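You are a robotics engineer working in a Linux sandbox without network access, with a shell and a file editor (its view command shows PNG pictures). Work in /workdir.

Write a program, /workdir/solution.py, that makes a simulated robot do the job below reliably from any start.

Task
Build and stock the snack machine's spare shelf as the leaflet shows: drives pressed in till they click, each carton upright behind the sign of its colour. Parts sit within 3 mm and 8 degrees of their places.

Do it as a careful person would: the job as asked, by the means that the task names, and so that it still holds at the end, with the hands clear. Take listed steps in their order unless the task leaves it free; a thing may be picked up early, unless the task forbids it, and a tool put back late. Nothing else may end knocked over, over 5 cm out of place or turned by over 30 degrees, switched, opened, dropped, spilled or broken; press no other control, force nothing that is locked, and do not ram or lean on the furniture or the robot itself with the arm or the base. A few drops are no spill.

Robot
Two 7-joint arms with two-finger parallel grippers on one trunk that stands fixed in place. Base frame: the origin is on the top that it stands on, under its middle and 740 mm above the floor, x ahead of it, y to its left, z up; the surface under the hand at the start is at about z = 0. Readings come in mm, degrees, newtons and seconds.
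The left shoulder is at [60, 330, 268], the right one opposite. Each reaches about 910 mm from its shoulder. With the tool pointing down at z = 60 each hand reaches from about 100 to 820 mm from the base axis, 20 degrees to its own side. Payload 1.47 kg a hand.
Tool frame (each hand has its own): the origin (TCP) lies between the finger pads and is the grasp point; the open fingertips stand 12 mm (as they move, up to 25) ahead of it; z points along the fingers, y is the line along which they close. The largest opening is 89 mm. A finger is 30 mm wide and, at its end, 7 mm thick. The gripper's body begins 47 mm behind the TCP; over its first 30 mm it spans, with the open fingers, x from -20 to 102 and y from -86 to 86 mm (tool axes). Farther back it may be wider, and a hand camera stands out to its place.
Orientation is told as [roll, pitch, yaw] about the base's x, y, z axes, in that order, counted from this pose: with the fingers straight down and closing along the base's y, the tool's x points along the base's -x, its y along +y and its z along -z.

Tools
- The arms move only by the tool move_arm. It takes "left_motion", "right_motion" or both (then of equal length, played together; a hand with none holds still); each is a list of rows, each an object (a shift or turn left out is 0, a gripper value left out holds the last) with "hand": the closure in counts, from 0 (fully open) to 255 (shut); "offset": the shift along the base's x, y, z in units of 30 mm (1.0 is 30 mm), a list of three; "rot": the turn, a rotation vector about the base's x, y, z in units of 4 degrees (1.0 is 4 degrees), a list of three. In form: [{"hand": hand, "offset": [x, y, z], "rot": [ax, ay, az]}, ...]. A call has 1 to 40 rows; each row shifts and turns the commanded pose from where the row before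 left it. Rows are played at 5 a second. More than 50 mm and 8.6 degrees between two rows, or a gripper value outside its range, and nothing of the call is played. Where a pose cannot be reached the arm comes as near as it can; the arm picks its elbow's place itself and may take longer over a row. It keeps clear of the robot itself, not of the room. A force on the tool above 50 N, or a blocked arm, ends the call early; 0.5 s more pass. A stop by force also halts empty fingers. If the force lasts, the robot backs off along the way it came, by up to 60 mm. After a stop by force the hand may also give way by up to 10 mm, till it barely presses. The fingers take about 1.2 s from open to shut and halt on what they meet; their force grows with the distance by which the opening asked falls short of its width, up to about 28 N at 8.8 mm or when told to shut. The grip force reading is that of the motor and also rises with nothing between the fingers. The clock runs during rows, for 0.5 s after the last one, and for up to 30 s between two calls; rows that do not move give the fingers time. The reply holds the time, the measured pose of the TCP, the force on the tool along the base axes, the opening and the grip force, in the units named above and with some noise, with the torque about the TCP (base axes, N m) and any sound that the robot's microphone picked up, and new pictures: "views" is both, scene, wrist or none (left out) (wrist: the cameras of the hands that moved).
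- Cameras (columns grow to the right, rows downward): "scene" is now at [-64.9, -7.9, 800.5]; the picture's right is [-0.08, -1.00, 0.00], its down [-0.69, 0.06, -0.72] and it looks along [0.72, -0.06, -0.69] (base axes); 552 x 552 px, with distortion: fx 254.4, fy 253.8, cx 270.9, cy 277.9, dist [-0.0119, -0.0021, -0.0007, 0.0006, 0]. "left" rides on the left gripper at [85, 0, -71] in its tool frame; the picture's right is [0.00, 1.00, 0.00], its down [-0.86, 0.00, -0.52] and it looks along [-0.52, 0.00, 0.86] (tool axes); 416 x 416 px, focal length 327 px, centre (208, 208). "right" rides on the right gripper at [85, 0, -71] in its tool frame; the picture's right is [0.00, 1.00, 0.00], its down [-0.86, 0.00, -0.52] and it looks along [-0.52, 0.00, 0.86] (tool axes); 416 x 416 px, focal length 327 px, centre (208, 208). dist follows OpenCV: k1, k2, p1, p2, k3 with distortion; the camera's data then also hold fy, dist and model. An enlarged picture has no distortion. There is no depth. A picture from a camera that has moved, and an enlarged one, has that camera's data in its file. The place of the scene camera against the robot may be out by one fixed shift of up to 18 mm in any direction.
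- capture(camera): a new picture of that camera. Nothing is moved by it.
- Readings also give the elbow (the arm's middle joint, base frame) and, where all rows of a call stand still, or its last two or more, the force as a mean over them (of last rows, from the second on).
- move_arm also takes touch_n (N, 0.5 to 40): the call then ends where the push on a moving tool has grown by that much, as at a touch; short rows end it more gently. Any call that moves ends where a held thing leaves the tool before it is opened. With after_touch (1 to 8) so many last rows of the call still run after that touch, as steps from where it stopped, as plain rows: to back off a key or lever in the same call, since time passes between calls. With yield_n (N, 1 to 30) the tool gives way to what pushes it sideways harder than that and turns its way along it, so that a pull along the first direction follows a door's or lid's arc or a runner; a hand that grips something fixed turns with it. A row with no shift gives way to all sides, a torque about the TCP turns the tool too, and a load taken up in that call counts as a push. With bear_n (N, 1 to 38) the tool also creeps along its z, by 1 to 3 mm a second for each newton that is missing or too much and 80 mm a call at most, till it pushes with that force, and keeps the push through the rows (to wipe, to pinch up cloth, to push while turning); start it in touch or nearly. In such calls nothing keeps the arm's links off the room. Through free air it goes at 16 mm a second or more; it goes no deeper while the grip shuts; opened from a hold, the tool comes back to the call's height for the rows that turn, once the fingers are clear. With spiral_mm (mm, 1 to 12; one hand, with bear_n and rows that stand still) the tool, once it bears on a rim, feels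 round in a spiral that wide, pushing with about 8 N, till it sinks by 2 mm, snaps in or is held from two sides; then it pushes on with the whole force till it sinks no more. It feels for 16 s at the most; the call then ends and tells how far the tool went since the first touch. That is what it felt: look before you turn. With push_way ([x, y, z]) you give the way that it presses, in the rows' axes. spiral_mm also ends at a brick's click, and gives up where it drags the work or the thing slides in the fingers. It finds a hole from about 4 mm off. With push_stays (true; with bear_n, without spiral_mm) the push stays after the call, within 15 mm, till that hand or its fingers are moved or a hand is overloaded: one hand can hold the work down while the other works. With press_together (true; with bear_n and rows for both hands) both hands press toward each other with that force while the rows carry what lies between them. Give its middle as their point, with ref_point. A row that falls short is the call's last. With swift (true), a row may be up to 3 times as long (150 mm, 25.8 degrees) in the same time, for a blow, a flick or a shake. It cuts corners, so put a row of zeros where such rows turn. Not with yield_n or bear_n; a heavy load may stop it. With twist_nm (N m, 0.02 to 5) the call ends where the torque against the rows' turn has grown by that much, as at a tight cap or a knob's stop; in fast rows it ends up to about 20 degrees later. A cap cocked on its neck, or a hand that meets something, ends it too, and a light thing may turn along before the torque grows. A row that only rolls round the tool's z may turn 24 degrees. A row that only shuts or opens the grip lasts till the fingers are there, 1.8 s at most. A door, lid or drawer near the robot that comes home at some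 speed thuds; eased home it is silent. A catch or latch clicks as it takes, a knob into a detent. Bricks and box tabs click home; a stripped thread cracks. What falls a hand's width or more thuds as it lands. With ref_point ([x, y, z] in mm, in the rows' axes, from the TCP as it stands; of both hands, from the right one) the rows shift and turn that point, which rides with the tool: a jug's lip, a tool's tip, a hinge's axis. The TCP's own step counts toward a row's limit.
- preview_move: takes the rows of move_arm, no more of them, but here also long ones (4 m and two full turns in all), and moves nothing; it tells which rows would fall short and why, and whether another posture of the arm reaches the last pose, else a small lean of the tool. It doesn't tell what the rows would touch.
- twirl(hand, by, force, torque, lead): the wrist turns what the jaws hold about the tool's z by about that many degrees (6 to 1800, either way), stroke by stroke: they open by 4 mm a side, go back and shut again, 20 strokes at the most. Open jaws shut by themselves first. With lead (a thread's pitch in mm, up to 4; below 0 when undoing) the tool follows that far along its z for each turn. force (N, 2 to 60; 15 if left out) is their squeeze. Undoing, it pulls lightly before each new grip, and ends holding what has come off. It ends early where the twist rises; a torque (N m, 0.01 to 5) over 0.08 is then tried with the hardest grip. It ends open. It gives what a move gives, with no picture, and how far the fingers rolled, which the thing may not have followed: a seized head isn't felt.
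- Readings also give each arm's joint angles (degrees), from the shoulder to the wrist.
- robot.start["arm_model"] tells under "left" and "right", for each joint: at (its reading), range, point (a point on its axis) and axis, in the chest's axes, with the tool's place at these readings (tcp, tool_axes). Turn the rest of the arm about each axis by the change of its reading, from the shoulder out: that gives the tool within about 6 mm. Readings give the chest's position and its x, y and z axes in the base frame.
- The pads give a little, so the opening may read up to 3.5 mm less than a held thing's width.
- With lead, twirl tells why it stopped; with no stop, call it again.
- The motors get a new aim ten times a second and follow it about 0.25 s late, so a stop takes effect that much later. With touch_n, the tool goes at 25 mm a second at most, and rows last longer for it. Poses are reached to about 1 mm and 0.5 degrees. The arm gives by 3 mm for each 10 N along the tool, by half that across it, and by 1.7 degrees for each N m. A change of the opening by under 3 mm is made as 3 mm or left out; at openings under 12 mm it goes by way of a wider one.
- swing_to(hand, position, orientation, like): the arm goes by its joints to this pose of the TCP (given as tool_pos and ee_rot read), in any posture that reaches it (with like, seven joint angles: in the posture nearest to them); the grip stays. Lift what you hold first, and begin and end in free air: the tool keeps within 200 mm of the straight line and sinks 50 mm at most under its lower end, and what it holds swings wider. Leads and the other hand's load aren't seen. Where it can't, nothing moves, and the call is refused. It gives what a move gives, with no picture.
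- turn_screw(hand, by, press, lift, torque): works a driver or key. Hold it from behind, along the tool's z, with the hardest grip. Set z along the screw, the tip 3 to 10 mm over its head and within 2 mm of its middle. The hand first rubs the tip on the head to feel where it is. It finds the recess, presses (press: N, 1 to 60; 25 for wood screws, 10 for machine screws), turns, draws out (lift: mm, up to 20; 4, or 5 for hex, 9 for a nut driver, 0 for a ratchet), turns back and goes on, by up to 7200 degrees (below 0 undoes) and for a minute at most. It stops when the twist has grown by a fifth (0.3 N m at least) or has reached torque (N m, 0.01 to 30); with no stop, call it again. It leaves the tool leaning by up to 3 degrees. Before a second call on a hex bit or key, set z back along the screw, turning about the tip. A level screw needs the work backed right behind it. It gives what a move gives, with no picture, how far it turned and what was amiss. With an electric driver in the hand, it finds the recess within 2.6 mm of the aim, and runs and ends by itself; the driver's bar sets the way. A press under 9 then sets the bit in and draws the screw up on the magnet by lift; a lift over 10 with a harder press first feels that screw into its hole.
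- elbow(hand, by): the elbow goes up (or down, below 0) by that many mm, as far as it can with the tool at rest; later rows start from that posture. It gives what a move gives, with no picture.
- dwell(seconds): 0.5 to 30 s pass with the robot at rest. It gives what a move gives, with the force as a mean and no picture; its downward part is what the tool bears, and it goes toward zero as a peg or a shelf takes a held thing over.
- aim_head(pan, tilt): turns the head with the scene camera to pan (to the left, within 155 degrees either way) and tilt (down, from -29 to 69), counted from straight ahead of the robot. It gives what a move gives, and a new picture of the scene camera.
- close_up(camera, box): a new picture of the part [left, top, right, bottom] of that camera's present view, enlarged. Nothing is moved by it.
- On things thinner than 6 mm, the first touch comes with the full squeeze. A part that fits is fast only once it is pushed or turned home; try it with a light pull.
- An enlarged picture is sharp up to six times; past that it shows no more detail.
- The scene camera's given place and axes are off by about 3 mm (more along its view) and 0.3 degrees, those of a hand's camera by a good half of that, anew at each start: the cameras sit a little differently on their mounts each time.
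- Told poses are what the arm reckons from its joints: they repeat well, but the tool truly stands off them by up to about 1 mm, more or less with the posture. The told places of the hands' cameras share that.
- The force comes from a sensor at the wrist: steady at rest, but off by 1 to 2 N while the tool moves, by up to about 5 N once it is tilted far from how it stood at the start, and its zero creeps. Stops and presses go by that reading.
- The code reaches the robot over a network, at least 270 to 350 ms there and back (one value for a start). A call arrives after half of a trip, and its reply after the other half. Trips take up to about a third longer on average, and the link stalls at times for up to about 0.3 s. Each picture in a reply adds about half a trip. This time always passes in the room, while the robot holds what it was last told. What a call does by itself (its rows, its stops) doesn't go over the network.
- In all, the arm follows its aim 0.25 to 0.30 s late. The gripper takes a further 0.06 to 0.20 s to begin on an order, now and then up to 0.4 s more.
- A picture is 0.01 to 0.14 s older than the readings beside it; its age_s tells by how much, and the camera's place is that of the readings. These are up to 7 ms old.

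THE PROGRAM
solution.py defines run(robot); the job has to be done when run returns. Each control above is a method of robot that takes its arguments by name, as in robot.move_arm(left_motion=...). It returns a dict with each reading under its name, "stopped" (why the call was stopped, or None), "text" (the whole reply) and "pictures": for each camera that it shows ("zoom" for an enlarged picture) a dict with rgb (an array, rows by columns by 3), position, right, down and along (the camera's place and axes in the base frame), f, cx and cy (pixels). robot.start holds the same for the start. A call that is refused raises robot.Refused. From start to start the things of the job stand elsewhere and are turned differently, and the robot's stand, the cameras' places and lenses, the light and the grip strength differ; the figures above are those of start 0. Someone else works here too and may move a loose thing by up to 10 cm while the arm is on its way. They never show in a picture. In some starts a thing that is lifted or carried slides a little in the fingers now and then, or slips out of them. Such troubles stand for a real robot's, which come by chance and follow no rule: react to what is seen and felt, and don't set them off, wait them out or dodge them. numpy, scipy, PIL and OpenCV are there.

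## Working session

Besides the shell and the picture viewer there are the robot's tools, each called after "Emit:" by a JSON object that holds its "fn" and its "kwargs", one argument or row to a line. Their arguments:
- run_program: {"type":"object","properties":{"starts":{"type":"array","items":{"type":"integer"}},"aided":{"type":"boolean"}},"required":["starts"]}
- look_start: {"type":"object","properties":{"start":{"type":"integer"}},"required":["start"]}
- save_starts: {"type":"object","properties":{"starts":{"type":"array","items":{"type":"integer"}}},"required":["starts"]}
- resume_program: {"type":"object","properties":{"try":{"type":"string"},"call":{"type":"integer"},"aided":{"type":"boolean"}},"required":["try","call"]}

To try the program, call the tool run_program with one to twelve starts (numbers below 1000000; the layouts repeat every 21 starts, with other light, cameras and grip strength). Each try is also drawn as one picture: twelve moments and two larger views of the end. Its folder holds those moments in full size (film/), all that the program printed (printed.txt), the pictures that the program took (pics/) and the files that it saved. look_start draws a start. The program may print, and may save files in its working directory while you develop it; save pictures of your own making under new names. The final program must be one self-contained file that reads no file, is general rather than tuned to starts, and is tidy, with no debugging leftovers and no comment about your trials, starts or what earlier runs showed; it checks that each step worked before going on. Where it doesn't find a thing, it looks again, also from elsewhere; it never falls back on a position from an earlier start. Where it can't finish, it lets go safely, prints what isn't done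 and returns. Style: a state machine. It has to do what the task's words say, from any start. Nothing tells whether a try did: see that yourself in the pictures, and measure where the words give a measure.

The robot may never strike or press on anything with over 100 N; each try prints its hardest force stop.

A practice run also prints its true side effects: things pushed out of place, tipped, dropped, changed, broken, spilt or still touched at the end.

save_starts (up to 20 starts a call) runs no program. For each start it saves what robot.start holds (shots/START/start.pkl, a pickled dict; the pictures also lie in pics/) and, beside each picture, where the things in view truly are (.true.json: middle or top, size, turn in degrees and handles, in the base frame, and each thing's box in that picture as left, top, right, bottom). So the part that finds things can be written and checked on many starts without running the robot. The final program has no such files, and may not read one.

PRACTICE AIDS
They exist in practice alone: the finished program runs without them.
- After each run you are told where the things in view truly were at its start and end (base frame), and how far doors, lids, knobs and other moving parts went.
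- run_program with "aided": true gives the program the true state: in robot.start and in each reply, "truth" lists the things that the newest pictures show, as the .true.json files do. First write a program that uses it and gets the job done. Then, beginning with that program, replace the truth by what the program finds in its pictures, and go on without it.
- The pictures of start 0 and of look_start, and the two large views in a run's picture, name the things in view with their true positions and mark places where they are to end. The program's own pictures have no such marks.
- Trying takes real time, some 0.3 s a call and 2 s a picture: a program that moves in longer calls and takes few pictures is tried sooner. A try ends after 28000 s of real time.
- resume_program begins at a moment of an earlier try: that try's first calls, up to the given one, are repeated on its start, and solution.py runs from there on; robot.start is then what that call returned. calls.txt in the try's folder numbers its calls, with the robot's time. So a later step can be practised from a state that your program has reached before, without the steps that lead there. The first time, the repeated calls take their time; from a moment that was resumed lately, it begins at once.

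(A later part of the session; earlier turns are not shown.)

```bash
cd /workdir && cat src/d_find.py
```

```text
# ---------------------------------------------------------------- finding and fitting

def spread(x, y, z, roll, pitch, yaw):
    """Standard deviations of a pose, from mm and degrees."""
    return np.array([x, y, z, *np.radians([roll, pitch, yaw])])


LYING_FLAT = spread(20, 20, 0.02, 0.005, 0.005, 10)
LYING_ANYHOW = spread(20, 20, 3, 10, 10, 15)
IN_SLOT = spread(1.5, 1.5, 2, 3, 3, 1)
IN_FINGERS = spread(4, 0.4, 4, 0.5, 5, 0.5)
ON_MOUNT = spread(2.5, 2.5, 4, 0.4, 0.4, 0.4)
ON_HEAD = spread(15, 15, 15, 0.4, 0.4, 0.4)
VIEW_DRIFT = spread(0.8, 0.8, 0.8, 0.01, 0.01, 0.01)


def difference(pose, other, about):
    """The shift and turn, in the frame `about`, that take `other` to `pose`."""
    step = inverse(about) @ pose @ inverse(other) @ about
    return np.concatenate([step[:3, 3], cv2.Rodrigues(step[:3, :3])[0][:, 0]])


def adjust(unknowns, outlines, scale):
    """Move bodies and camera mounts so that the outlines meet the edges that were found for them.

    Each unknown is (body or camera, the pose it is expected at, frame of its spread, its spread).
    """
    size = 6 * len(unknowns)
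    for _ in range(5):
        matrix, vector = np.zeros((size, size)), np.zeros(size)
        for body, outline in outlines:
            misses = outline.misses(body.pose)
            slopes = np.zeros((len(misses), size))
            for index, (thing, _, about, _) in enumerate(unknowns):
                if thing is body:
                    slopes[:, 6 * index:6 * index + 6] = outline.slopes(body.pose, about)
                elif thing is outline.view.camera:
                    slopes[:, 6 * index:6 * index + 6] = -outline.slopes(body.pose, outline.view.told)
            weights = outline.weights(misses, scale) / max(1.0, len(misses) / 60)
            weighted = slopes.T * weights
            matrix += weighted @ slopes
            vector += weighted @ misses
        for index, (thing, expected, about, deviation) in enumerate(unknowns):
            rows = np.arange(6 * index, 6 * index + 6)
            matrix[rows, rows] += deviation ** -2
            vector[rows] += difference(thing.mount if isinstance(thing, Camera) else thing.pose, expected, about) / deviation ** 2
        for step, (thing, _, about, _) in zip(-np.linalg.solve(matrix, vector).reshape(-1, 6), unknowns):
            if isinstance(thing, Camera):
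                thing.mount = nudged(about, step) @ thing.mount
            else:
                thing.pose = nudged(about, step) @ inverse(about) @ thing.pose


def drifting(views):
    """Copies of views that may each be a little off, and the unknowns for that."""
    views = [copy.copy(view) for view in views]
    for view in views:
        view.camera = copy.copy(view.camera)
    return views, [(view.camera, view.camera.mount, np.eye(4), VIEW_DRIFT) for view in views]


def fit(body, views, others, deviation, about=None, spans=(6, 4, 2.5), drift=False):
    """Refine a body's pose on the edges in these views; gives the share of its outline that was found."""
    views, unknowns = drifting(views) if drift else (views, [])
    unknowns.append((body, body.pose, frame(body.centre) if about is None else about, deviation))
    spacing = 6 if body.shape.radius > 140 else 3
    for span in spans:
        outlines = [Outline(view, body, others, spacing).search(span) for view in views]
        adjust(unknowns, [(body, outline) for outline in outlines], span / 2.5)
    found = np.concatenate([outline.agreement(body.pose) for outline in outlines])
    return float(found.sum()) / max(len(found), 20)


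def calibrate(camera, deviation, views, deck, deck_deviation, others, tools=()):
    """Fit a camera's mount and the deck together; for a hand camera, its open fingertips help."""
    unknowns = [(deck, deck.pose, frame(deck.centre), deck_deviation), (camera, camera.mount, np.eye(4), deviation)]
    fingers = [(Body(FINGERTIPS, tool), view) for tool, view in zip(tools, views)]
    for span, finger_span in ((6, 0), (4, 0), (3, 7), (2.5, 4), (2, 2)):
        outlines = [(deck, Outline(view, deck, others, 6).search(span)) for view in views]
        outlines += [(body, Outline(view, body, [], 3).search(finger_span)) for body, view in fingers if finger_span]
        adjust(unknowns, outlines, max(span, finger_span) / 2.5)
    return float(np.concatenate([outline.agreement(body.pose) for body, outline in outlines]).mean())


def spins(first, last, step):
    return [turn(Z, yaw) for yaw in np.arange(first, last, step)]


def resting(shape, axes, x, y, level):
    """The pose of a shape that lies with these axes on this level, its middle over (x, y)."""
    middle = axes @ shape.centre
    return frame((x - middle[0], y - middle[1], level - (shape.vertices @ axes[2]).min()), axes)


def open_labels(view, known):
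    """A view's labels, less the floor and what known bodies account for."""
    labels = view.labels.copy()
    labels[view.cover(view.extra, grow=6) | view.cover(known, grow=1) | ~view.cover([TABLE])] = LABELS.index("hidden")
    return labels


def shadow_of(shape, pose, eye, level, corner, size, grain):
    """The materials of a shape, as the eye sees them against a level plane."""
    canvas = np.zeros((size, size), np.uint8)
    pieces = [apply(pose, corners) for corners in shape.corners]
    order = range(len(pieces)) if len(pieces) > 5 else np.argsort([-np.linalg.norm(p.mean(0) - eye) for p in pieces])
    for index in order:
        rays = pieces[index] - eye
        spots = eye[:2] + rays[:, :2] * (level - eye[2]) / np.minimum(rays[:, 2:], -1)
        paint(canvas, np.clip((spots - corner) / grain, -2000, 2000), MATERIAL[shape.materials[index]] + 1)
    return canvas


def matches(shape, attitudes, sights, seed, reach, grain):
    """For each attitude, the place within reach of the seed where the shape suits the labels best.

    Sights are pairs of a view and its labels. Gives (area in mm2 that speaks for it, pose), best first.
    """
    steps = np.round(np.broadcast_to(reach, 2) / grain).astype(int)
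    poses = [resting(shape, axes, *seed) for axes in attitudes]
    scores = np.zeros((len(poses), 2 * steps[1] + 1, 2 * steps[0] + 1), np.float32)
    for view, labels in sights:
        middle = np.mean([apply(pose, shape.centre) for pose in poses], axis=0)
        rays = np.vstack([apply(pose, shape.vertices) for pose in poses[::3]]) - view.origin
        spots = view.origin[:2] + rays[:, :2] * (middle[2] - view.origin[2]) / np.minimum(rays[:, 2:], -1)
        half = math.ceil(min(np.abs(spots - middle[:2]).max(), 3 * shape.radius) / grain) + 1
        grid = np.stack(np.meshgrid(*[middle[k] + grain * np.arange(-half - steps[k], half + steps[k] + 1) for k in (0, 1)],
                                    middle[2:]), -1)[:, :, 0]
        pixels = np.float32(view.project(grid))
        evidence = {name: cv2.remap(cv2.blur(SUPPORT[name][labels], (2, 2)), pixels[..., 0] + 0.5, pixels[..., 1] + 0.5,
                                    cv2.INTER_LINEAR) for name in set(shape.materials)}
        for score, pose in zip(scores, poses):
            canvas = shadow_of(shape, pose, view.origin, middle[2], middle[:2] - half * grain, 2 * half + 1, grain)
            for name, values in evidence.items():
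                score += cv2.matchTemplate(values, np.float32(canvas == MATERIAL[name] + 1), cv2.TM_CCORR)
    found = []
    for score, pose in zip(scores, poses):
        row, column = np.unravel_index(np.argmax(score), score.shape)
        found.append((float(score[row, column]) * grain ** 2, shifted(pose, (*((column, row) - steps) * grain, 0))))
    return sorted(found, key=lambda match: -match[0])


def support_for(body, sights):
    """The area (mm2) of a body's silhouettes that the labels speak for, and their whole area in sight."""
    score = area = 0.0
    for view, labels in sights:
        canvas = np.zeros(labels.shape, np.uint8)
        pieces = [apply(body.pose, corners) for corners in body.shape.corners]
        for index in np.argsort([-np.linalg.norm(piece.mean(0) - view.origin) for piece in pieces]):
            paint(canvas, np.clip(view.project(pieces[index]), -4000, 4000), index + 1)
        pixel = (view.local(body.centre)[2] / view.f) ** 2
        for index, name in enumerate(body.shape.materials):
            under = labels[(canvas == index + 1) & (labels != LABELS.index("hidden"))]
            score, area = score + pixel * SUPPORT[name][under].sum(), area + pixel * len(under)
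    return score, area


def blobs(sights, label, height, least):
    """Where the patches with this label lie, if at this height; the largest first."""
    found = []
    for view, labels in sights:
        mask = cv2.morphologyEx(np.uint8(labels == LABELS.index(label)), cv2.MORPH_OPEN, np.ones((3, 3), np.uint8))
        _, _, stats, centres = cv2.connectedComponentsWithStats(mask)
        for pixels, centre in zip(stats[1:, cv2.CC_STAT_AREA], centres[1:]):
            place = view.on_level(centre, height)
            area = pixels * (view.local(place)[2] / view.f) ** 2
            if least < area < 20000 and np.all((place[:2] > WORKTOP[0]) & (place[:2] < WORKTOP[1])):
                found.append((area, place))
    return [place for _, place in sorted(found, key=lambda blob: -blob[0])]


def level_at(bodies, x, y):
    """Height of the table, tray or deck floor at this place."""
    level = 0.0
    for body in bodies:
        local = apply(inverse(body.pose), (x, y, 0))
        if body.shape.radius > 140 and body.shape.high[2] < 30 and np.all(np.abs(local[:2] - body.shape.centre[:2])
                                                                          < body.shape.high[:2] - body.shape.centre[:2]):
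            level = max(level, body.shape.piece_high[0, 2])
    return level


def clearance(part, others):
    """How far a part is from the nearest other body, up to 6 mm; negative if it reaches into one."""
    points = apply(part.pose, part.shape.skin)
    return min(body.shape.gap(apply(inverse(body.pose), points), 6) for body in others)


def is_borne(part, others):
    """Whether a part could lie so: not deep in anything, and with something to rest on under its middle or either side."""
    points = apply(part.pose, part.shape.skin)
    feet = np.float32(points[points[:, 2] - Relief(others).under(points, 4) < 5, :2])
    return (len(feet) > 0 and cv2.pointPolygonTest(cv2.convexHull(feet), part.centre[:2], True) > -10
            and clearance(part, others) > -4.5)


def lift_clear(part, others):
    """Raise a part by the little that it seems to reach into what it lies on."""
    for rise in (0, 1, 2, 3):
        if clearance(Body(part.shape, shifted(part.pose, rise * Z)), others) > -0.3:
            part.pose = shifted(part.pose, rise * Z)
            break


def settle(part, views, others):
    """Fit a loose part; if it comes out nearly flat on its support, lay it flat. Gives the share of outline found."""
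    share = fit(part, views, others, LYING_ANYHOW, spans=(7, 5, 3, 2), drift=True)
    free = part.pose
    axes = min((aligning(free[:3, :3] @ rest[2], Z) for rest in part.kind.rests + [ON_BACK, ON_SIDES[1]]), key=angle_of)
    level = level_at(others, *part.centre[:2])
    if angle_of(axes) < 15 and abs(part.vertices[:, 2].min() - level) < 7:
        part.pose = resting(part.shape, axes @ free[:3, :3], *part.centre[:2], level)
        flat_share = fit(part, views, others, spread(20, 20, 0.5, 0.01, 0.01, 10), spans=(3, 2), drift=True)
        if flat_share > share - 0.08 if angle_of(axes) < 6 else flat_share > share - 0.02 and clearance(part, others) > -2:
            part.pose = shifted(part.pose, Z * (level - part.vertices[:, 2].min()))
            return flat_share
        part.pose = free
    lift_clear(part, others)
    return share


def locate(part, views, others, seed, reach=36):
    """Find how a part lies near the seed. Gives the evidence for it (mm2), or 0 if it is not there."""
    sights = [(view, open_labels(view, [body for body in others if isinstance(body, Part)])) for view in views]
    level = level_at(others, *seed[:2])
    attitudes = [spin @ rest for rest in part.kind.rests for spin in spins(0, 360, 12)]
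    tried, best = [], (0, None)
    found = matches(part.shape, attitudes, sights, (*seed[:2], level), reach, 2.0)
    for score, pose in found:
        if len(tried) == 4 or score < 0.75 * found[0][0] or score <= 0:
            break
        if any(angle_of(inverse(other) @ pose @ flip) < 30 for other in tried for flip in part.kind.flips):
            continue
        tried.append(pose)
        part.pose = pose
        share = settle(part, views, others)
        score, area = support_for(part, sights)
        if share > 0.58 and score > 0.35 * area and score * (0.5 + share) > best[0]:
            best = score * (0.5 + share), part.pose
    part.pose = best[1]
    return best[0]


class Traces:
    """What a view shows, pixel by pixel, of the edges and the face of a plate that could be anywhere."""

    BINS = 12

    def __init__(self, view, material, known):
        self.view = view
        level = cv2.blur(view.rgb.mean(-1), (5, 5))[..., None] + 40
        slopes = np.stack([cv2.Sobel(view.rgb, -1, *order) / (8 * level) for order in ((1, 0), (0, 1))], -1)
        angles = np.arange(self.BINS) * math.pi / self.BINS
        across = np.moveaxis(np.linalg.norm(slopes @ np.float32([-np.sin(angles), np.cos(angles)]), axis=2), -1, 0)
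        edges = np.clip((across - 2 * np.roll(across, self.BINS // 2, 0) - 0.015) / 0.04, 0, 1)
        edges = np.array([cv2.dilate(layer, np.ones((3, 3), np.uint8)) for layer in edges])
        hidden = view.cover(view.extra + [body for body in known if body.shape is LEAFLET], grow=5)
        shown = np.where(view.cover([body for body in known if isinstance(body, Part)]), 0.4, 1) * ~hidden
        self.edges = np.float32((np.maximum(2 * edges - 1, -shown) - 0.7 * edges * self.known_edges(known)) * ~hidden)
        plain = material in ("steel", "white")
        rough = np.clip((across.max(0) - 0.03) / 0.04, 0, 1)
        self.face = np.float32(shown * (SUPPORT[material][view.labels] * (0.4 if plain else 1) - 2 * rough * plain))

    def bin_of(self, along):
        return np.round(np.arctan2(along[..., 1], along[..., 0]) / math.pi * self.BINS).astype(int) % self.BINS

    def known_edges(self, bodies):
        """For each direction, the pixels near an edge of these bodies."""
        layers = np.zeros((self.BINS, *self.view.rgb.shape[:2]), np.uint8)
        for body in bodies:
            planes, eye = body.shape.edge_planes, apply(inverse(body.pose), self.view.origin)
            ends = body.vertices[body.shape.edges[(planes[..., :3] @ eye + planes[..., 3] > 0).any(1)]]
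            for a, b in self.view.project(ends[self.view.local(ends)[..., 2].min(1) > 30]):
                cv2.line(layers[self.bin_of(b - a)], np.int32(a.round()), np.int32(b.round()), 1, 4)
        return layers | np.roll(layers, 1, 0) | np.roll(layers, -1, 0)

    def lines(self, count):
        """The ends, as rays, of the longest straight edges; those that nothing known explains come first."""
        detector = cv2.createLineSegmentDetector(cv2.LSD_REFINE_STD, 1.0, quant=1.2)
        found = [detector.detect(np.uint8(layer.clip(0, 255)))[0] for layer in cv2.split(self.view.rgb)]
        ends = np.vstack([np.zeros((0, 2, 2))] + [lines.reshape(-1, 2, 2) for lines in found if lines is not None])
        along = ends[:, 1] - ends[:, 0]
        points = ends[:, :1] + along[:, None] * np.linspace(0.1, 0.9, 9)[:, None]
        worth = np.linalg.norm(along, axis=1) * self.read(self.edges, points, self.bin_of(along)[:, None]).mean(1)
        chosen = []
        for index in np.argsort(-worth):
            if len(chosen) < count and worth[index] > 7 and all(
                    np.abs(np.sort(ends[index], 0) - np.sort(ends[other], 0)).max() > 5 for other in chosen):
                chosen.append(index)
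        return self.view.rays(ends[chosen])

    def read(self, layers, pixels, *layer):
        cells = np.clip(pixels + 0.5, 0, self.view.size - 1).astype(np.int32)
        return layers[(*layer, cells[..., 1], cells[..., 0])] * self.view.inside(pixels)

    def score(self, centres, lengths, heights):
        """How well rectangles, given by their middles and half sides, suit the picture."""
        signs = np.array([(-1, -1), (1, -1), (1, 1), (-1, 1)])
        corners = self.view.project(centres[:, None] + signs[:, :1] * lengths[:, None] + signs[:, 1:] * heights[:, None])
        sides = np.roll(corners, -1, 1) - corners
        points = corners[:, :, None] + sides[:, :, None] * np.linspace(0.1, 0.9, 8)[:, None]
        outline = self.read(self.edges, points, self.bin_of(sides)[..., None]).mean(2) @ (0.3, 0.2, 0.3, 0.2)
        spots = np.array([((1 - a) * (1 - b), a * (1 - b), a * b, (1 - a) * b)
                          for a in np.linspace(0.08, 0.92, 7) for b in (0.25, 0.5, 0.75)])
        breadth = np.abs(sides[:, 0, 0] * sides[:, 1, 1] - sides[:, 0, 1] * sides[:, 1, 0]) / np.linalg.norm(sides[:, 0], axis=1).clip(1)
        return outline + self.read(self.face, spots @ corners).mean(1) * np.clip((breadth - 6) / 12, 0, 1)


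def edges_in_space(first, second):
    """The lines, as pairs of end points, on which the straight edges of two views meet just over the table."""
    for a, b in itertools.product(first.lines(45), second.lines(45)):
        normals = [unit(np.cross(*rays)) for rays in (a, b)]
        if np.linalg.norm(np.cross(*normals)) > 0.08:
            along, gap = unit(np.cross(*normals)), second.view.origin - first.view.origin
            ends = np.vstack([first.view.origin + a * (gap @ normals[1] / (a @ normals[1]))[:, None],
                              second.view.origin - b * (gap @ normals[0] / (b @ normals[0]))[:, None]])
            at = ends @ along
            if -6 < ends[:, 2].min() and ends[:, 2].max() < 135 and np.ptp(at[:2]) + np.ptp(at[2:]) > 1.3 * np.ptp(at):
                yield ends[at.argmin()], ends[at.argmax()]


def plates_along(line, size):
    """All the rectangles of this size that have the line in one of their sides, as middles and half sides."""
    along, seen = unit(line[1] - line[0]), np.linalg.norm(line[1] - line[0])
    for side, depth in (size, size[::-1]):
        if 0.3 * side < seen < side + 8:
            rolls = np.linspace(0, 2 * math.pi, int(1.6 * depth), endpoint=False)[:, None]
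            out = np.hstack([np.cos(rolls), np.sin(rolls)]) @ aligning(Z, along)[:, :2].T * depth / 2
            for slide in np.linspace(-1, 1, 2 * int(abs(side - seen) / 8) + 3) * (abs(side - seen) / 2 + 1):
                halves = [np.broadcast_to(along * side / 2, out.shape), out]
                yield np.stack([np.mean(line, 0) + slide * along + out, *(halves if side == size[0] else halves[::-1])], 1)


def locate_plate(part, views, others, slots):
    """Find a thin part in any attitude from its straight edges, or else in one of these slots. Sets its pose, or None."""
    traces = [Traces(view, part.colour, others) for view in views]
    size = (part.shape.high - part.shape.low)[[0, 2]]
    plates = np.vstack([np.zeros((0, 3, 3))] + [plates for pair in itertools.combinations(traces, 2)
                                                for line in edges_in_space(*pair) for plates in plates_along(line, size)])
    foot = plates[:, 0, 2] - np.abs(plates[:, 1:, 2]).sum(1)
    plates = plates[(foot > -6) & (foot < 75)]

    def score(plates):
        return np.mean([trace.score(*plates.transpose(1, 0, 2)) for trace in traces], axis=0)

    guesses = [(slot @ frame(axes=turn(X, lean)), IN_SLOT, 0.45) for slot in slots for lean in (0, 6, -6)]
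    scores = np.concatenate([score(some) for some in np.array_split(plates, len(plates) // 20000 + 1)])
    for _ in range(5):
        if scores.max(initial=0) < 0.1:
            break
        centre, length, height = plates[np.argmax(scores)]
        scores[np.linalg.norm(np.abs(plates) - np.abs(plates[np.argmax(scores)]), axis=2).max(1) < 7] = -1
        axes = np.column_stack([unit(length), unit(np.cross(height, length)), unit(height)])
        guesses.append((frame(centre - height, axes), LYING_ANYHOW, 1.22))
    best = (0, None)
    for part.pose, deviation, least in guesses:
        share = fit(part, views, others, deviation, spans=(5, 3, 2), drift=True)
        worth = score(np.array([[part.centre, *(part.pose[:3, [0, 2]] * size / 2).T]]))[0] + share
        if share > 0.6 and worth > least and worth - least / 2 > best[0] and is_borne(part, others):
            best = worth - least / 2, part.pose
    part.pose = best[1]


def whiteness(part, views):
    """How white these views show the patches of a part that should be printed."""
    total = weight = 0.0
    for view, ranges in itertools.product(views, part.kind.marks):
        eye = unit(apply(inverse(part.pose), view.origin) - part.shape.centre)
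        x, z = np.meshgrid(*[np.linspace(*limits, 15) for limits in ranges])
        pixels = view.project(apply(part.pose, np.stack([x, 0 * x + np.sign(eye[1]) * part.shape.high[1], z], -1)))
        if view.inside(pixels).all():
            rgb = view.sample(pixels)
            total, weight = total + eye[1] ** 2 * np.mean(rgb.min(-1) / rgb.max(-1).clip(1)), weight + eye[1] ** 2
    return total / max(weight, 0.3)


def tell_top(part, views, others):
    """A fallen part may fit its outline either way up: decide by its print or by its rounded corners."""
    options = []
    for part.pose in (part.pose, part.pose @ frame(2 * part.shape.centre, turn(Y, 180))):
        share = 0 if part.kind.marks else fit(part, views, others, LYING_ANYHOW, spans=(3, 2), drift=True)
        options.append((share + whiteness(part, views) + 0.04 * part.pose[2, 2], part.pose))
    part.pose = max(options, key=lambda option: option[0])[1]
    lift_clear(part, others)


def read_lanes(view, leaflet):
    """The colours of the lanes from left to right, as the leaflet's plan shows them, or None."""
    across, up = np.meshgrid(*[np.arange(*limits) for limits in PLAN_PANEL])
    pixels = view.project(apply(leaflet.pose @ BOARD, np.stack([across, up, 0 * up], -1)))
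    labels = np.where(view.inside(pixels), label_colours(view.sample(pixels)), 0)
    masks = {colour: labels == LABELS.index(colour) for colour in LANE_COLOURS}
    if min(mask.sum() for mask in masks.values()) < 60:
        return None
    middles = {colour: np.median(across[mask]) for colour, mask in masks.items()}
    return sorted(middles, key=middles.get) if np.diff(sorted(middles.values())).min() > 15 else None
```

```bash
cd /workdir && cat src/e_arm.py
```

```text
# ---------------------------------------------------------------- the arms

class Chain:
    """Kinematics of one arm, from the model that the robot tells."""

    def __init__(self, model, chest):
        self.at, self.range = np.array(model["at"]), np.array(model["range"])
        self.points = apply(chest, model["point"])
        self.axes = np.array([unit(chest[:3, :3] @ axis) for axis in np.array(model["axis"])])
        self.tool = chest @ frame(model["tcp"], Rotation.from_matrix(np.array(model["tool_axes"]).T).as_matrix())
        self.shoulder, self.sense = self.points[0], np.sign(self.axes[0, 2])
        self.span = np.linalg.norm(np.diff(self.points[[1, 3, 5]], axis=0), axis=1).sum()
        wrist = apply(inverse(self.tool), self.points[5])
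        self.wrist_back, self.wrist_aside = -wrist[2], np.linalg.norm(wrist[:2])
        self.least = 25.0  # under this angle of the first joint, the shoulder's housing may meet the leaflet

    def keep_off(self, leaflet):
        """Set the bound for the first joint from where the leaflet stands."""
        housing = np.linspace(0, 90, 7)[:, None] * self.sense * Y
        self.least = next((angle + 1.0 for angle in range(60, -90, -1)
                           if gap_to_sheet(leaflet, self.shoulder + housing @ turn(Z, self.sense * angle).T) < 57), -90.0)

    def slack(self, poses):
        """About how much farther the arm could stretch than these tool poses ask."""
        out = poses[..., :3, 3] - self.wrist_back * poses[..., :3, 2] - self.shoulder
        along = np.sum(out * poses[..., :3, 2], -1)
        return self.span - np.hypot(along, np.sqrt(np.maximum(np.sum(out * out, -1) - along ** 2, 0)) - self.wrist_aside)

    def forward(self, angles):
        axes, place = np.eye(3), np.zeros(3)
        points, lines = np.empty((7, 3)), np.empty((7, 3))
        for joint in range(7):
            points[joint], lines[joint] = axes @ self.points[joint] + place, axes @ self.axes[joint]
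            axes = axes @ turn(self.axes[joint], angles[joint] - self.at[joint])
            place = points[joint] - axes @ self.points[joint]
        return frame(place, axes) @ self.tool, points, lines

    def bearing(self, pose):
        """Direction from the shoulder to the wrist, in degrees."""
        wrist = apply(pose, (0, 0, -230)) - self.shoulder
        return math.degrees(math.atan2(wrist[1], wrist[0]))

    def correction(self, angles, pose, joints):
        """The least turn of these joints toward a tool pose, and how far off the tool is."""
        tool, points, lines = self.forward(angles)
        error = np.concatenate([pose[:3, 3] - tool[:3, 3], 200 * cv2.Rodrigues(pose[:3, :3] @ tool[:3, :3].T)[0][:, 0]])
        slopes = np.hstack([np.cross(lines, tool[:3, 3] - points), 200 * lines]).T * joints
        step = np.degrees(slopes.T @ np.linalg.solve(slopes @ slopes.T + 60 * np.eye(6), error))
        return step * min(1.0, 25 / max(np.abs(step).max(), 1e-9)), np.linalg.norm(error)

    def converge(self, angles, pose, fixed):
        """The joint angles near these for a tool pose, with one joint fixed, or None."""
        for _ in range(25):
            step, error = self.correction(angles, pose, np.arange(7) != fixed)
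            if error < 0.5:
                return angles
            angles = angles + step
            angles[3] = max(angles[3], 26)
        return None

    def solve(self, pose):
        """Joint angles for a tool pose, with the elbow as straight up as the leaflet allows, or None."""
        if self.slack(pose) < 0:
            return None
        angles = np.array([self.sense * self.bearing(pose), 20, 0, 95, 0, 75, 0.0])
        angles[6] = -self.sense * wrap(heading(pose) - heading(self.forward(angles)[0]))
        angles = self.converge(angles, pose, 2)
        if angles is not None and angles[0] < self.least + 8:
            angles = self.converge(angles + (self.least + 8 - angles[0]) * np.array([1, 0, -1, 0, 0, 0, 0]), pose, 0)
        if angles is None:
            return None
        angles[6] = wrap(angles[6])
        inside = (angles > self.range[:, 0] + 4) & (angles < self.range[:, 1] - 4)
        return angles if inside[:6].all() and abs(angles[6]) < 168 and angles[3] > 36 else None

    def track(self, angles, poses):
        """The joint angles that the robot will pick along these poses: it turns its joints as little as it can."""
        for pose in poses:
            for _ in range(3):
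                angles = angles + self.correction(angles, pose, 1)[0]
            yield angles

    def links(self, angles):
        """Points along the upper arm, the forearm and the wrist."""
        tool, points, _ = self.forward(angles)
        joints = [points[1], points[3], points[4], apply(tool, (0, 0, -230))]
        return np.vstack([np.linspace(a, b, 9)[1:] for a, b in zip(joints, joints[1:])])


def lean_of(pose):
    """The rotation that takes a tool pointing straight down to this one's direction."""
    return aligning(-Z, pose[:3, 2])


def heading(pose):
    """The tool's yaw once its lean is taken out."""
    return yaw_of(lean_of(pose).T @ pose[:3, :3] @ DOWN)


def straight(start, end, step=45.0, spin=None, about=None):
    """Poses on the straight way from start to end, or on the arc about a point.

    `spin` is the turn about the vertical, if not the short one.
    """
    spin = wrap(heading(end) - heading(start)) if spin is None else spin
    leans = rotvec(lean_of(start)), rotvec(lean_of(end))

    def place(share):
        line = start[:3, 3] * (1 - share) + end[:3, 3] * share
        if about is None:
            return line
        radius = math.dist(start[:2, 3], about[:2]) * (1 - share) + math.dist(end[:2, 3], about[:2]) * share
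        return (*about[:2] + radius * unit(line[:2] - about[:2]), line[2])

    def poses(count):
        return [frame(place(s), cv2.Rodrigues(leans[0] * (1 - s) + leans[1] * s)[0] @ tool_axes(heading(start) + spin * s))
                for s in np.linspace(0, 1, count + 1)]

    trial = poses(8)
    turning = 8 * max(angle_of(a[:3, :3].T @ b[:3, :3]) for a, b in zip(trial, trial[1:]))
    return poses(max(1, math.ceil(max(np.linalg.norm(end[:3, 3] - start[:3, 3]) / step, turning / 8.3))))[1:]


def looking_at(point, distance, yaw, pitch):
    """The tool pose whose camera has the point in its middle."""
    axes = tool_axes(yaw, pitch)
    return frame(np.asarray(point, float) - axes @ (CAMERA_PLACE + CAMERA_ALONG * distance), axes)


def counts_for(width):
    return 255 if width <= 0 else int(round(np.clip((WIDEST - width) / 0.35, 0, 255)))


class Arm:
    """One arm with its gripper and camera."""

    def __init__(self, cell, side):
        self.cell, self.side = cell, side
        start = cell.robot.start
        self.chain = Chain(start["arm_model"][side], frame(start["chest position"], np.array(start["chest axes"]).T))
        self.sign = 1 if side == "left" else -1
        self.aim = self.pose  # the commanded pose, which the arm settles around
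        self.rest = frame((420, self.sign * 430, 370), tool_axes(self.sign * 150))
        self.camera, self.bracket = Camera(), inverse(self.pose) @ told_pose(start["pictures"][side])
        self.wide = View(start["pictures"][side], self.camera, self.pose @ self.bracket)
        self.held, self.grip = None, None  # the part in the fingers and its pose in the tool's frame

    def read(self, name):
        return np.array(self.cell.readings[f"{self.side}_{name}"], float)

    @property
    def pose(self):
        roll, pitch, yaw = self.read("ee_rot")
        return frame(self.read("tool_pos"), tool_axes(yaw, pitch, roll))

    @property
    def width(self):
        return float(self.read("gripper_width"))

    @property
    def fingers(self):
        return Body(finger_shape(int(np.clip(round(self.width), 0, 89))), self.pose)

    @property
    def limbs(self):
        """Generous bodies round the upper arm, the forearm and the wrist."""
        joints = self.chain.forward(self.read("joint angles"))[1][[1, 3, 4]]
        ends = [*joints, apply(self.pose, -230 * Z)]
        return [Body(limb_shape(round(np.linalg.norm(b - a), -1)), frame(a, aligning(Z, unit(b - a))))
                for a, b in zip(ends, ends[1:])]

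    @property
    def bulk(self):
        """Points of the hand and of what it holds, in the tool's frame."""
        load = [apply(self.grip, self.held.shape.skin)] if self.held else []
        return np.vstack([self.fingers.shape.vertices, HAND.skin[::8]] + load)

    def is_at(self, pose, within=2.5):
        return np.linalg.norm(self.pose[:3, 3] - pose[:3, 3]) < within and angle_of(inverse(self.pose) @ pose) < within

    def room(self, angles, leaflet):
        """How far the links are from the leaflet, and from the height of the things on the table."""
        links = self.chain.links(angles)
        return min(links[:16, 2].min() - 90, math.inf if leaflet.pose is None else gap_to_sheet(leaflet, links))

    def strain(self, pose, leaflet):
        """What it costs the arm to hold this pose; infinite if it is out of reach or leaves the links too little room."""
        angles = self.chain.solve(pose)
        room = 0 if angles is None else self.room(angles, leaflet)
        if room < 64:
            return math.inf
        return max(0, 55 - angles[3]) / 15 + max(0, 20 - abs(angles[5])) / 8 + (max(0, 95 - room) / 20) ** 2

    def safe_rows(self, poses, leaflet):
        """How many of these poses the arm can follow before it comes too near anything or its elbow swings out."""
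        safe = (angles[0] > self.chain.least + 2 and self.room(angles, leaflet) > 60 and angles[2] < 40
                for angles in self.chain.track(self.read("joint angles"), poses))
        return sum(itertools.takewhile(bool, safe))

    def skeleton(self, pose):
        """Points along the middle of the arm and the hand, for a pose within reach."""
        angles = self.chain.solve(pose)
        hand = apply(pose, [(0, 0, 0), (0, 0, -75), (0, 0, -150), CAMERA_PLACE])
        return hand if angles is None else np.vstack([self.chain.links(angles), hand])

    def spin_to(self, pose):
        """The turn about the vertical to this pose that keeps the last joint within its range."""
        short = wrap(heading(pose) - heading(self.aim))
        angles = self.chain.solve(pose)
        last = angles[6] if angles is not None else self.sign * (heading(pose) - self.chain.bearing(pose)) % 360 - 180
        wanted = self.sign * (last - self.read("joint angles")[6]) + self.chain.bearing(pose) - self.chain.bearing(self.aim)
        return short + 360 * round((wanted - short) / 360)

    def rows(self, poses):
        return [{"offset": ((b[:3, 3] - a[:3, 3]) / 30).tolist(),
                 "rot": (np.degrees(rotvec(b[:3, :3] @ a[:3, :3].T)) / 4).tolist()}
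                for a, b in zip([self.aim] + poses, poses)]

    def arrived(self, aim, trust=0.2):
        """Keep the estimate of the commanded pose in step with the measured one."""
        pose = self.pose
        off = np.concatenate([pose[:3, 3] - aim[:3, 3], rotvec(pose[:3, :3] @ aim[:3, :3].T)])
        self.aim = frame(aim[:3, 3] + trust * off[:3], cv2.Rodrigues(trust * off[3:])[0] @ aim[:3, :3])

    def follow(self, poses, opening=None, **options):
        """Move through the poses, one row each. Ends at a stop or where the arm falls short; gives the last reply."""
        poses = straight(self.aim, poses[0], 49) + poses[1:]
        for first in range(0, len(poses), 40):
            part = poses[first:first + 40]
            rows = self.rows(part)
            if opening is not None:
                rows[0]["hand"] = counts_for(opening)
            reply = self.cell.call("move_arm", **{f"{self.side}_motion": rows}, **options)
            if reply["stopped"] or not self.is_at(part[-1], 5):
                self.aim = self.pose
                break
            self.arrived(part[-1])
        return reply

    def swing(self, pose):
        """Go by the joints to this pose, with the elbow up, so high that the hand doesn't dip on the way."""
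        angles, now = self.chain.solve(pose), self.read("joint angles")
        if angles is None:
            return
        lowest = min(apply(self.chain.forward(now + share * (angles - now))[0], self.bulk)[:, 2].min()
                     for share in np.linspace(0, 1, 9))
        rise = Z * max(0.0, CRUISE - 8 - lowest)
        if rise.any():
            self.move(shifted(self.aim, rise))
        orientation = Rotation.from_matrix(pose[:3, :3] @ DOWN).as_euler("xyz", degrees=True)
        self.cell.call("swing_to", hand=self.side, position=(pose[:3, 3] + rise).tolist(),
                       orientation=orientation.tolist(), like=angles.tolist())
        self.arrived(shifted(pose, rise))

    def square_up(self):
        """Left to itself the elbow wanders aside: bring it back up while the hand is empty and aloft."""
        angles, now = self.chain.solve(self.aim), self.read("joint angles")
        aloft = apply(self.aim, self.bulk)[:, 2].min() > CRUISE - 8
        if aloft and not self.held and angles is not None and abs(angles[2] - now[2]) > 25 and abs(angles[6] - now[6]) < 90:
            self.swing(self.aim)

    def move(self, pose, step=45.0, **options):
        return self.follow(straight(self.aim, pose, step), **options)

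    def set_opening(self, width):
        return self.cell.call("move_arm", **{f"{self.side}_motion": [{"hand": counts_for(width)}]})

    def look(self):
        picture = self.follow([self.aim], views="wrist")["pictures"][self.side]
        return View(picture, self.camera, self.pose @ self.bracket, [self.fingers], self.cell.trays)
```

```bash
cd /workdir && cat src/f_plan.py
```

```text
# ---------------------------------------------------------------- planning

CRUISE = 120.0  # empty hands pass this high over the table
HEADROOM = 22.0  # loads pass this high over what is under them
STAND_OFF = 90.0  # a hand comes to and leaves a hand-over along its fingers, by this much


class Relief:
    """The heights of bodies over the table, on a grid of 1 mm."""

    CORNER, SIZE = np.array([0, -850]), np.array([950, 1700])

    def __init__(self, bodies):
        self.heights, self.widened = np.zeros(self.SIZE, np.float32), {}
        for body in bodies:
            for corners, planes in zip(body.shape.corners, body.shape.planes):
                self.add(apply(body.pose, corners), planes @ inverse(body.pose))

    def add(self, corners, planes):
        low = np.clip(np.floor(corners[:, :2].min(0) - self.CORNER), 0, self.SIZE - 1).astype(int)
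        high = np.clip(np.ceil(corners[:, :2].max(0) - self.CORNER), 0, self.SIZE - 1).astype(int) + 1
        x, y = np.ogrid[low[0]:high[0], low[1]:high[1]]
        top = np.full(high - low, corners[:, 2].max())
        for a, b, c, d in planes[planes[:, 2] > 0.2]:
            top = np.minimum(top, -(a * (x + self.CORNER[0]) + b * (y + self.CORNER[1]) + d) / c)
        under = np.zeros(high - low, np.uint8)
        paint(under, (corners[:, :2] - self.CORNER - low)[:, ::-1], 1)
        patch = self.heights[low[0]:high[0], low[1]:high[1]]
        np.maximum(patch, top * under, out=patch, casting="unsafe")

    def under(self, points, margin):
        """The greatest height within this margin of each point."""
        if margin not in self.widened:
            outline = cv2.MORPH_ELLIPSE if margin < 10 else cv2.MORPH_RECT
            self.widened[margin] = cv2.dilate(self.heights, cv2.getStructuringElement(outline, (2 * margin + 1,) * 2))
        cells = np.clip(points[:, :2] - self.CORNER + 0.5, 0, self.SIZE - 1).astype(int)
        return self.widened[margin][cells[:, 0], cells[:, 1]]

    def room(self, points, margin):
        return float((points[:, 2] - self.under(points, margin)).min())

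    def tightness(self, points):
        """What it costs to bring these points down from above; infinite if they would touch something."""
        cost = math.inf
        for margin, price in ((1, 2.5), (3, 0.7), (5, 0.25), (9, 0.0)):
            if self.room(points, margin) < 1.5:
                break
            cost = price
        return cost


class Hold:
    """A way to hold a part: `tool` is the tool's pose in the part's frame.

    A hold that `skims` takes a lying plate by its edges, with the fingertips down on what it lies on.
    """

    def __init__(self, tool, width, cost, skims=False):
        self.tool, self.width, self.cost, self.skims = tool, width, cost, skims
        self.feelers = apply(tool, gripper_corners(self.opening(3.5)))

    def opening(self, gap):
        return round(min(max(self.width + 2 * gap, 13), WIDEST))


def both_ways(tips, aside, axis, ahead, width, cost, skims=False):
    """The two holds, half a turn of the wrist apart, whose fingertips end at this point."""
    return [Hold(frame(tips - ahead * tip_length(width), np.column_stack([aside * side, axis * side, ahead])),
                 width, cost, skims) for side in (1, -1)]


def face_holds(kind):
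    """Pinches all round each pair of faces, with their cost: small, shallow or lopsided contacts cost more."""
    for index, ranges, dislike in kind.faces:
        axis, width, centre = np.eye(3)[index], round(np.ptp(ranges[index])), ranges.mean(1)
        lines = [np.arange(a + 0.5, b, 1.0) if k != index else centre[k:k + 1] for k, (a, b) in enumerate(ranges)]
        face = np.stack(np.meshgrid(*lines), -1).reshape(-1, 3) - centre
        for angle in range(0, 360, 10):
            ahead = turn(axis, angle) @ (Y if index == 2 else -Z)
            aside = np.cross(axis, ahead)
            along, across = face @ ahead, face @ aside
            for offset in np.array([0, -0.3, 0.3, -0.7, 0.7]) * min(across.max(), 60):
                strip = np.abs(across - offset) < 14
                for depth in (9, 14.5, 21, 28):
                    tip = along[strip].min() + depth
                    touch = face[strip & (along < tip - 1)]
                    if len(touch) >= 60 and tip <= along.max() + 6:
                        lopsided = abs((touch.mean(0) + centre - kind.shape.centre) @ aside)
                        cost = dislike + 200 / len(touch) + (28 - depth) / 14 + lopsided / 30 + abs(offset) / 60
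                        yield from both_ways(centre + aside * offset + ahead * tip, aside, axis, ahead, width, cost)


def edge_holds(kind):
    """Pinches of a plate across its edges, square to it or askew for one that lies at a slope."""
    size = kind.shape.high - kind.shape.low
    for index, normal, slope in itertools.product((0, 2), (Y, -Y), (0, -15, 15, -30, 30)):
        if size[index] < 70:
            aside = np.cross(np.eye(3)[index], normal)
            axis, ahead = turn(aside, slope) @ np.eye(3)[index], turn(aside, slope) @ normal
            tips = kind.shape.centre + ahead * (((kind.shape.vertices - kind.shape.centre) @ ahead).max() - 1.8)
            half = size[2 - index] / 2
            for offset in [*np.linspace(8 - half, half - 8, 2 * int((half - 8) / 12) + 3), half + 2, -half - 2]:
                if abs(offset) < 100:
                    cost = 1 + abs(offset) / 35 + abs(slope) / 10 + 1.5 * (abs(offset) > half)
                    yield from both_ways(tips + aside * offset, aside, axis, ahead, round(size @ np.abs(axis)), cost, True)


@functools.cache
def holds_for(kind):
    return list(face_holds(kind)) + (list(edge_holds(kind)) if kind.thin else [])


@functools.cache
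def go_together(giver, taker):
    """Whether two grippers keep clear of each other while one takes a part from the other."""
    between = inverse(taker.tool) @ giver.tool
    points = apply(between, gripper_points(giver.width, giver.opening(6)))
    return angle_between(between[:3, 2], Z) > 55 and all(
        shape.gap(points + away, 15) > least for away in (0, 20 * Z, 45 * Z, -20 * between[:3, 2], -45 * between[:3, 2])
        for shape, least in ((finger_shape(taker.opening(8)), 6), (finger_shape(taker.width), 6), (HAND, 12)))


def tilt_of(tool):
    return angle_between(tool[:3, 2], -Z)


def way_out(tool):
    """The direction in which open fingers leave a part: as nearly upward as lies between them."""
    return unit(Z - tool[:3, 1] * tool[2, 1])


class Transfer:
    """One carry: an arm takes the part with a hold and puts it down at a pose, which may be its place."""

    def __init__(self, arm, hold, take_opening, leave_opening, target, cost):
        self.arm, self.hold, self.target, self.cost = arm, hold, target, cost
        self.take_opening, self.leave_opening = take_opening, leave_opening
        self.final = False
        self.relay = None  # the other arm's carry, if the target is where that one takes the part over


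# Shut fingers come down by a lying plate's edge at `start` and push it along with their narrow side.
Nudge = collections.namedtuple("Nudge", "arm start shift")


class Planner:
    """Plans how to bring one part to its place past the other bodies, setting it down on the way if need be."""

    GOOD_ENOUGH, EXTRA_CARRY, STEEPEST, PATIENCE = 5.0, 2.0, 72, 1500

    def __init__(self, part, arms, others, leaflet, goals, spots, shunned=()):
        self.part, self.arms, self.leaflet, self.goals = part, arms, leaflet, goals
        self.relief = Relief(others)
        self.holds = [hold for hold in holds_for(part.kind) if hold not in shunned]
        self.tools = np.array([hold.tool for hold in self.holds])
        self.costs = np.array([hold.cost for hold in self.holds])
        self.feelers = np.array([hold.feelers for hold in self.holds])
        self.spots = spots
        self.known = {}

    def rough(self, pose, comfort):
        """For each arm and hold, the cost of its tilt with the part at this pose; infinite if plainly impossible."""
        tools = pose @ self.tools
        tilts = np.degrees(np.arccos(np.clip(-tools[:, 2, 2], -1, 1)))
        raised = tools + frame(Z * CRUISE) - np.eye(4)
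        fits = np.array([arm.chain.slack(raised) > 10 for arm in self.arms])
        fits &= (tilts < self.STEEPEST) & (np.abs(tools[:, 2, 1]) < 0.6)
        rest = np.flatnonzero(fits.any(0))
        points = apply(pose, self.feelers[rest].reshape(-1, 3))
        blocked = (points[:, 2] - self.relief.under(points, 1) < 1.5).reshape(len(rest), self.feelers.shape[1]).any(1)
        fits[:, rest[blocked]] = False
        return np.where(fits, (tilts / comfort) ** 2, np.inf)

    def clears_part(self, pose, tool, hold, opening):
        """Whether the gripper gets to and from the hold without brushing the part itself."""
        shape, out = self.part.shape, way_out(tool) @ pose[:3, :3]
        fingers, shut = (apply(hold.tool, finger_shape(width).skin) for width in (opening, hold.width + 2))
        return (shape.gap(shut, 3) > 0.3 and shape.gap(apply(hold.tool, HAND.skin), 3) > 1
                and HAND.gap(apply(inverse(hold.tool), shape.skin), 3) > 1
                and all(shape.gap(fingers + out * rise, 3) > 1.5 for rise in (0, 6, 12, 20, 30, 45)))

    def room_for(self, pose, hold, gaps):
        """The cost and the opening for the gripper to be at the part at this pose."""
        key = (pose.tobytes(), hold, gaps)
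            tool, options = pose @ hold.tool, []
            for gap, price in gaps:
                points = apply(tool, gripper_points(hold.width, hold.opening(gap)))
                if abs(tool[2, 1]) > 0.05:
                    points = np.vstack([points, points + 30 * way_out(tool)])
                options.append((price + self.relief.tightness(points) * (0.7 + gap / 20), hold.opening(gap)))
            self.known[key] = next((option for option in sorted(options) if option[0] < math.inf
                                    and self.clears_part(pose, tool, hold, option[1])), (math.inf, None))

    def reach_cost(self, arm, pose, hold):
        key = (pose.tobytes(), hold, arm)
            tool = pose @ hold.tool
            self.known[key] = arm.strain(tool, self.leaflet)
            if self.known[key] < math.inf:
                self.known[key] = max(self.known[key], arm.strain(shifted(tool, Z * CRUISE), self.leaflet))

    def taking(self, start, hold):
        gaps = ((14, 0), (8, 0.2), (4, 0.6)) if self.part.kind.thin and not hold.skims else ((8, 0), (4, 0.6))
        return self.room_for(start, hold, gaps)

    def leaving(self, target, hold):
        return self.room_for(target, hold, ((6, 0), (3.5, 0.2)))

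    def transfer(self, start, targets, comfort, limit):
        """The cheapest carry from a pose to one of the targets, if there is one below the limit."""
        best, taking = None, self.costs + self.rough(start, 35)
        if taking.min() >= limit or not targets:
            return None
        bounds = np.array([taking + self.rough(target, comfort) for target in targets])
        order = np.argsort(bounds, axis=None)[:self.PATIENCE]
        for which, side, index in zip(*np.unravel_index(order, bounds.shape)):
            arm, hold, target, cost = self.arms[side], self.holds[index], targets[which], bounds[which, side, index]
            if cost >= limit:
                break
            cost += self.taking(start, hold)[0] + (0.0 if arm.sign * (start[1, 3] - target[1, 3]) > 0 else 0.5)
            cost += self.leaving(target, hold)[0] if cost < limit else 0
            for pose in (start, target):
                cost += self.reach_cost(arm, pose, hold) if cost < limit else 0
            if cost < limit:
                best = Transfer(arm, hold, self.taking(start, hold)[1], self.leaving(target, hold)[1], target, cost)
                limit = cost - 0.1
        return best

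    def ends(self, arm, poses, comfort, room, count):
        """The cheapest holds of one arm on the part at any of these poses, as (cost, hold, pose)."""
        bounds = np.array([self.costs + self.rough(pose, comfort)[self.arms.index(arm)] for pose in poses])
        found = []
        for which, index in zip(*np.unravel_index(np.argsort(bounds, axis=None)[:self.PATIENCE], bounds.shape)):
            hold, pose, cost = self.holds[index], poses[which], bounds[which, index]
            if cost == math.inf or len(found) == count:
                break
            cost += room(pose, hold)[0]
            cost += self.reach_cost(arm, pose, hold) if cost < math.inf else 0
            found += [(cost, hold, pose)] if cost < math.inf else []
        return found

    def meeting(self, holds):
        """The cost and the part's pose for the left and the right hand to have these two holds on it at once."""
        left, right = (hold.tool[:3, 2] for hold in holds)
        down, across = unit(left + right), unit(right - left)
        axes = np.array([np.cross(across, -down), across, -down])
        options = []
        for y, yaw in itertools.product((0, -90, 90), (0, -30, 30)):
            pose = frame((510, y, 0), turn(Z, yaw) @ axes)
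            points = np.vstack([apply(pose @ hold.tool, gripper_corners(hold.width)) for hold in holds]
                               + [apply(pose, self.part.shape.vertices)])
            pose = shifted(pose, Z * (CRUISE - points[:, 2].min()))
            options.append((sum(arm.strain(shifted(pose @ hold.tool, -back * pose[:3, :3] @ hold.tool[:3, 2]), self.leaflet)
                                for arm, hold in zip(self.arms, holds) for back in (0, STAND_OFF)), pose))
            if options[-1][0] < 0.5:
                break
        return min(options, key=lambda option: option[0])

    def relay(self, start, limit):
        """The cheapest way for one arm to take the part and hand it to the other, which puts it in its place."""
        pairs = []
        for giver, taker in (self.arms, self.arms[::-1]):
            takes = self.ends(giver, [start], 35, self.taking, 24)
            leaves = self.ends(taker, self.goals, 15, self.leaving, 60) if takes and self.goals else []
            pairs += [(a[0] + b[0] + self.EXTRA_CARRY, giver, a[1], taker, b[1], b[2]) for a in takes for b in leaves]
        best = None
        for cost, giver, first, taker, second, goal in sorted(pairs, key=lambda pair: pair[0]):
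            if cost < limit and go_together(first, second):
                strain, pose = self.meeting((first, second)[::giver.sign])
                if cost + strain < limit:
                    limit = cost + strain - 0.1
                    best = Transfer(giver, first, self.taking(start, first)[1], first.opening(6), pose, cost + strain)
                    best.relay = Transfer(taker, second, second.opening(8), self.leaving(goal, second)[1], goal, 0)
                    best.relay.final = True
        return best

    def stages(self, axes):
        """Poses with these axes, turned every way, on the free spots."""
        for x, y in self.spots:
            level = float(self.relief.under(np.array([[x, y]]), 1)[0])
            poses = [resting(self.part.shape, spin @ axes, x, y, level) for spin in spins(0, 360, 30)]
            feet = np.vstack([apply(pose, self.part.shape.vertices) for pose in poses])
            if level <= TRAY_TOP and np.ptp([*self.relief.under(feet, 12), *self.relief.under(feet, 1), level]) < 1:
                yield poses

    def plan(self, start, carries=3):
        """The first carry of the cheapest way found; its cost is that of the whole way."""
        best = self.transfer(start, self.goals, 15, 12)
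        if best:
            best.final = True
        if self.part.kind.thin and not (best and best.cost < self.GOOD_ENOUGH):
            best = self.relay(start, best.cost if best else 20) or best
        if carries == 1 or best and best.cost < (12 if self.part.kind.thin else self.GOOD_ENOUGH):
            return best
        rests = sorted(self.part.kind.rests + [ON_BACK, ON_SIDES[1]], key=lambda rest: -rest[2] @ start[2, :3])
        options = [(UPRIGHT, 1)] + [(rests[0], carries - 1)] * (rests[0] is not UPRIGHT and carries > 2)
        options += [(rest, 2) for rest in self.part.kind.rests[1:3] if carries > 2 and rest is not rests[0]]
        if self.part.kind.thin:
            options = [(max((ON_FRONT, ON_BACK), key=lambda rest: rest[2] @ start[2, :3]), 1)]
        for axes, further in options:
            found = 0
            for poses in itertools.islice(self.stages(axes), 40):
                first = self.transfer(start, poses, 35, (best.cost if best else 30) - self.EXTRA_CARRY - 0.5)
                rest = first and self.plan(first.target, further)
                if rest and (not best or first.cost + rest.cost + self.EXTRA_CARRY < best.cost):
                    best, first.cost = first, first.cost + rest.cost + self.EXTRA_CARRY
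                found += bool(rest)
                if found == (5 if further == 1 else 2):
                    break
            if best and best.cost < 11:
                break
        return best

    def bedding(self, pose):
        """The points of a plate but for its rim, which may well lie against something."""
        shape = self.part.shape
        return apply(pose, np.clip(shape.skin, shape.low + (3, 0, 3), shape.high - (3, 0, 3)))

    def slides(self, start):
        """Pushes by which a lying plate runs into nothing, as (where the fingertips start, their shift, the plate's poses).

        Pushed in the middle of an edge it slides; pushed near the end of a long edge it swings about its other end.
        """
        shape, least = self.part.shape, min(self.relief.room(self.bedding(start), 1), 0) - 2
        spots = [(X, 0), (-X, 0), *itertools.product((Z, -Z), (0, 0.7, -0.7))]
        for (edge, share), slant in itertools.product(spots, (0, -8, 8, -20, 20, -40, 40)):
            point, pivot = apply(start, shape.centre + (shape.high - shape.centre) * [edge + share * X, -share * X])
            way, poses = turn(Z, slant) @ unit(start[:3, :3] @ -edge * (1, 1, 0)), []
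            for distance in range(5, 46 if share or abs(slant) > 20 else 151, 5):
                swing = aligning(unit((point - pivot) * (1, 1, 0)), unit((point + way * distance - pivot) * (1, 1, 0)))
                poses.append((frame(pivot - swing @ pivot, swing) if share else frame(way * distance)) @ start)
                points = self.bedding(poses[-1])[shape.skin[:, 0] * share >= 0]
                if self.relief.room(points, 1) < least or not 330 < points[:, 0].mean() < 650:
                    break
                if distance % 15 == 0:
                    yield point - way * (20 + abs(slant) / 8) - Z * shape.high[1], way * (distance + 5), (poses[-1], poses[-3])

    def ease_at(self, pose):
        """The cost of taking a plate that has come to lie level at about this pose."""
        shape, level = self.part.shape, aligning(pose[:3, 1] * np.sign(pose[2, 1]), Z) @ pose[:3, :3]
        pose = resting(shape, level, *apply(pose, shape.centre)[:2], 0)
        pose = shifted(pose, -Z * self.relief.room(self.bedding(pose), 1))
        return min((end[0] for arm in self.arms for end in self.ends(arm, [pose], 35, self.taking, 2)), default=math.inf)

    def pushes(self, tips, shift):
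        """The nudges by which the fingertips can go from here by this shift, each with its cost."""
        for arm, side in itertools.product(self.arms[::1 if tips[1] > 0 else -1], (1, -1)):
            first = frame(tips + Z * tip_length(0), np.column_stack([side * unit(shift), np.cross(side * unit(shift), Z), -Z]))
            points = np.vstack([apply(shifted(first, shift * share), gripper_points(0, 0)) for share in np.linspace(0, 1, 8)])
            cost = 2 * self.relief.tightness(points[points[:, 2] > tips[2] + 20])
            if (cost < math.inf and self.relief.room(points, 1) > -1.5
                    and all(arm.strain(shifted(first, by), self.leaflet) < 3 for by in (0 * Z, shift, CRUISE * Z))):
                yield cost, Nudge(arm, first, shift)

    def nudge(self, start):
        """How best to push a plate out from where the fingers find no room at its edges, or None."""
        options = []
        for tips, shift, (after, short) in self.slides(start) if self.part.kind.thin and abs(start[2, 1]) > 0.85 else ():
            for price, push in itertools.islice(self.pushes(tips, shift), 1):
                cost, length = self.ease_at(after), np.linalg.norm(shift)
                cost += min(2, self.ease_at(short) - cost) + angle_of(inverse(start) @ after) / 30 if cost < math.inf else 0
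                options.append((price + min(cost + length / 70, 20 - length / 70), push))
        return min(options, key=lambda option: option[0])[1] if options else None
```

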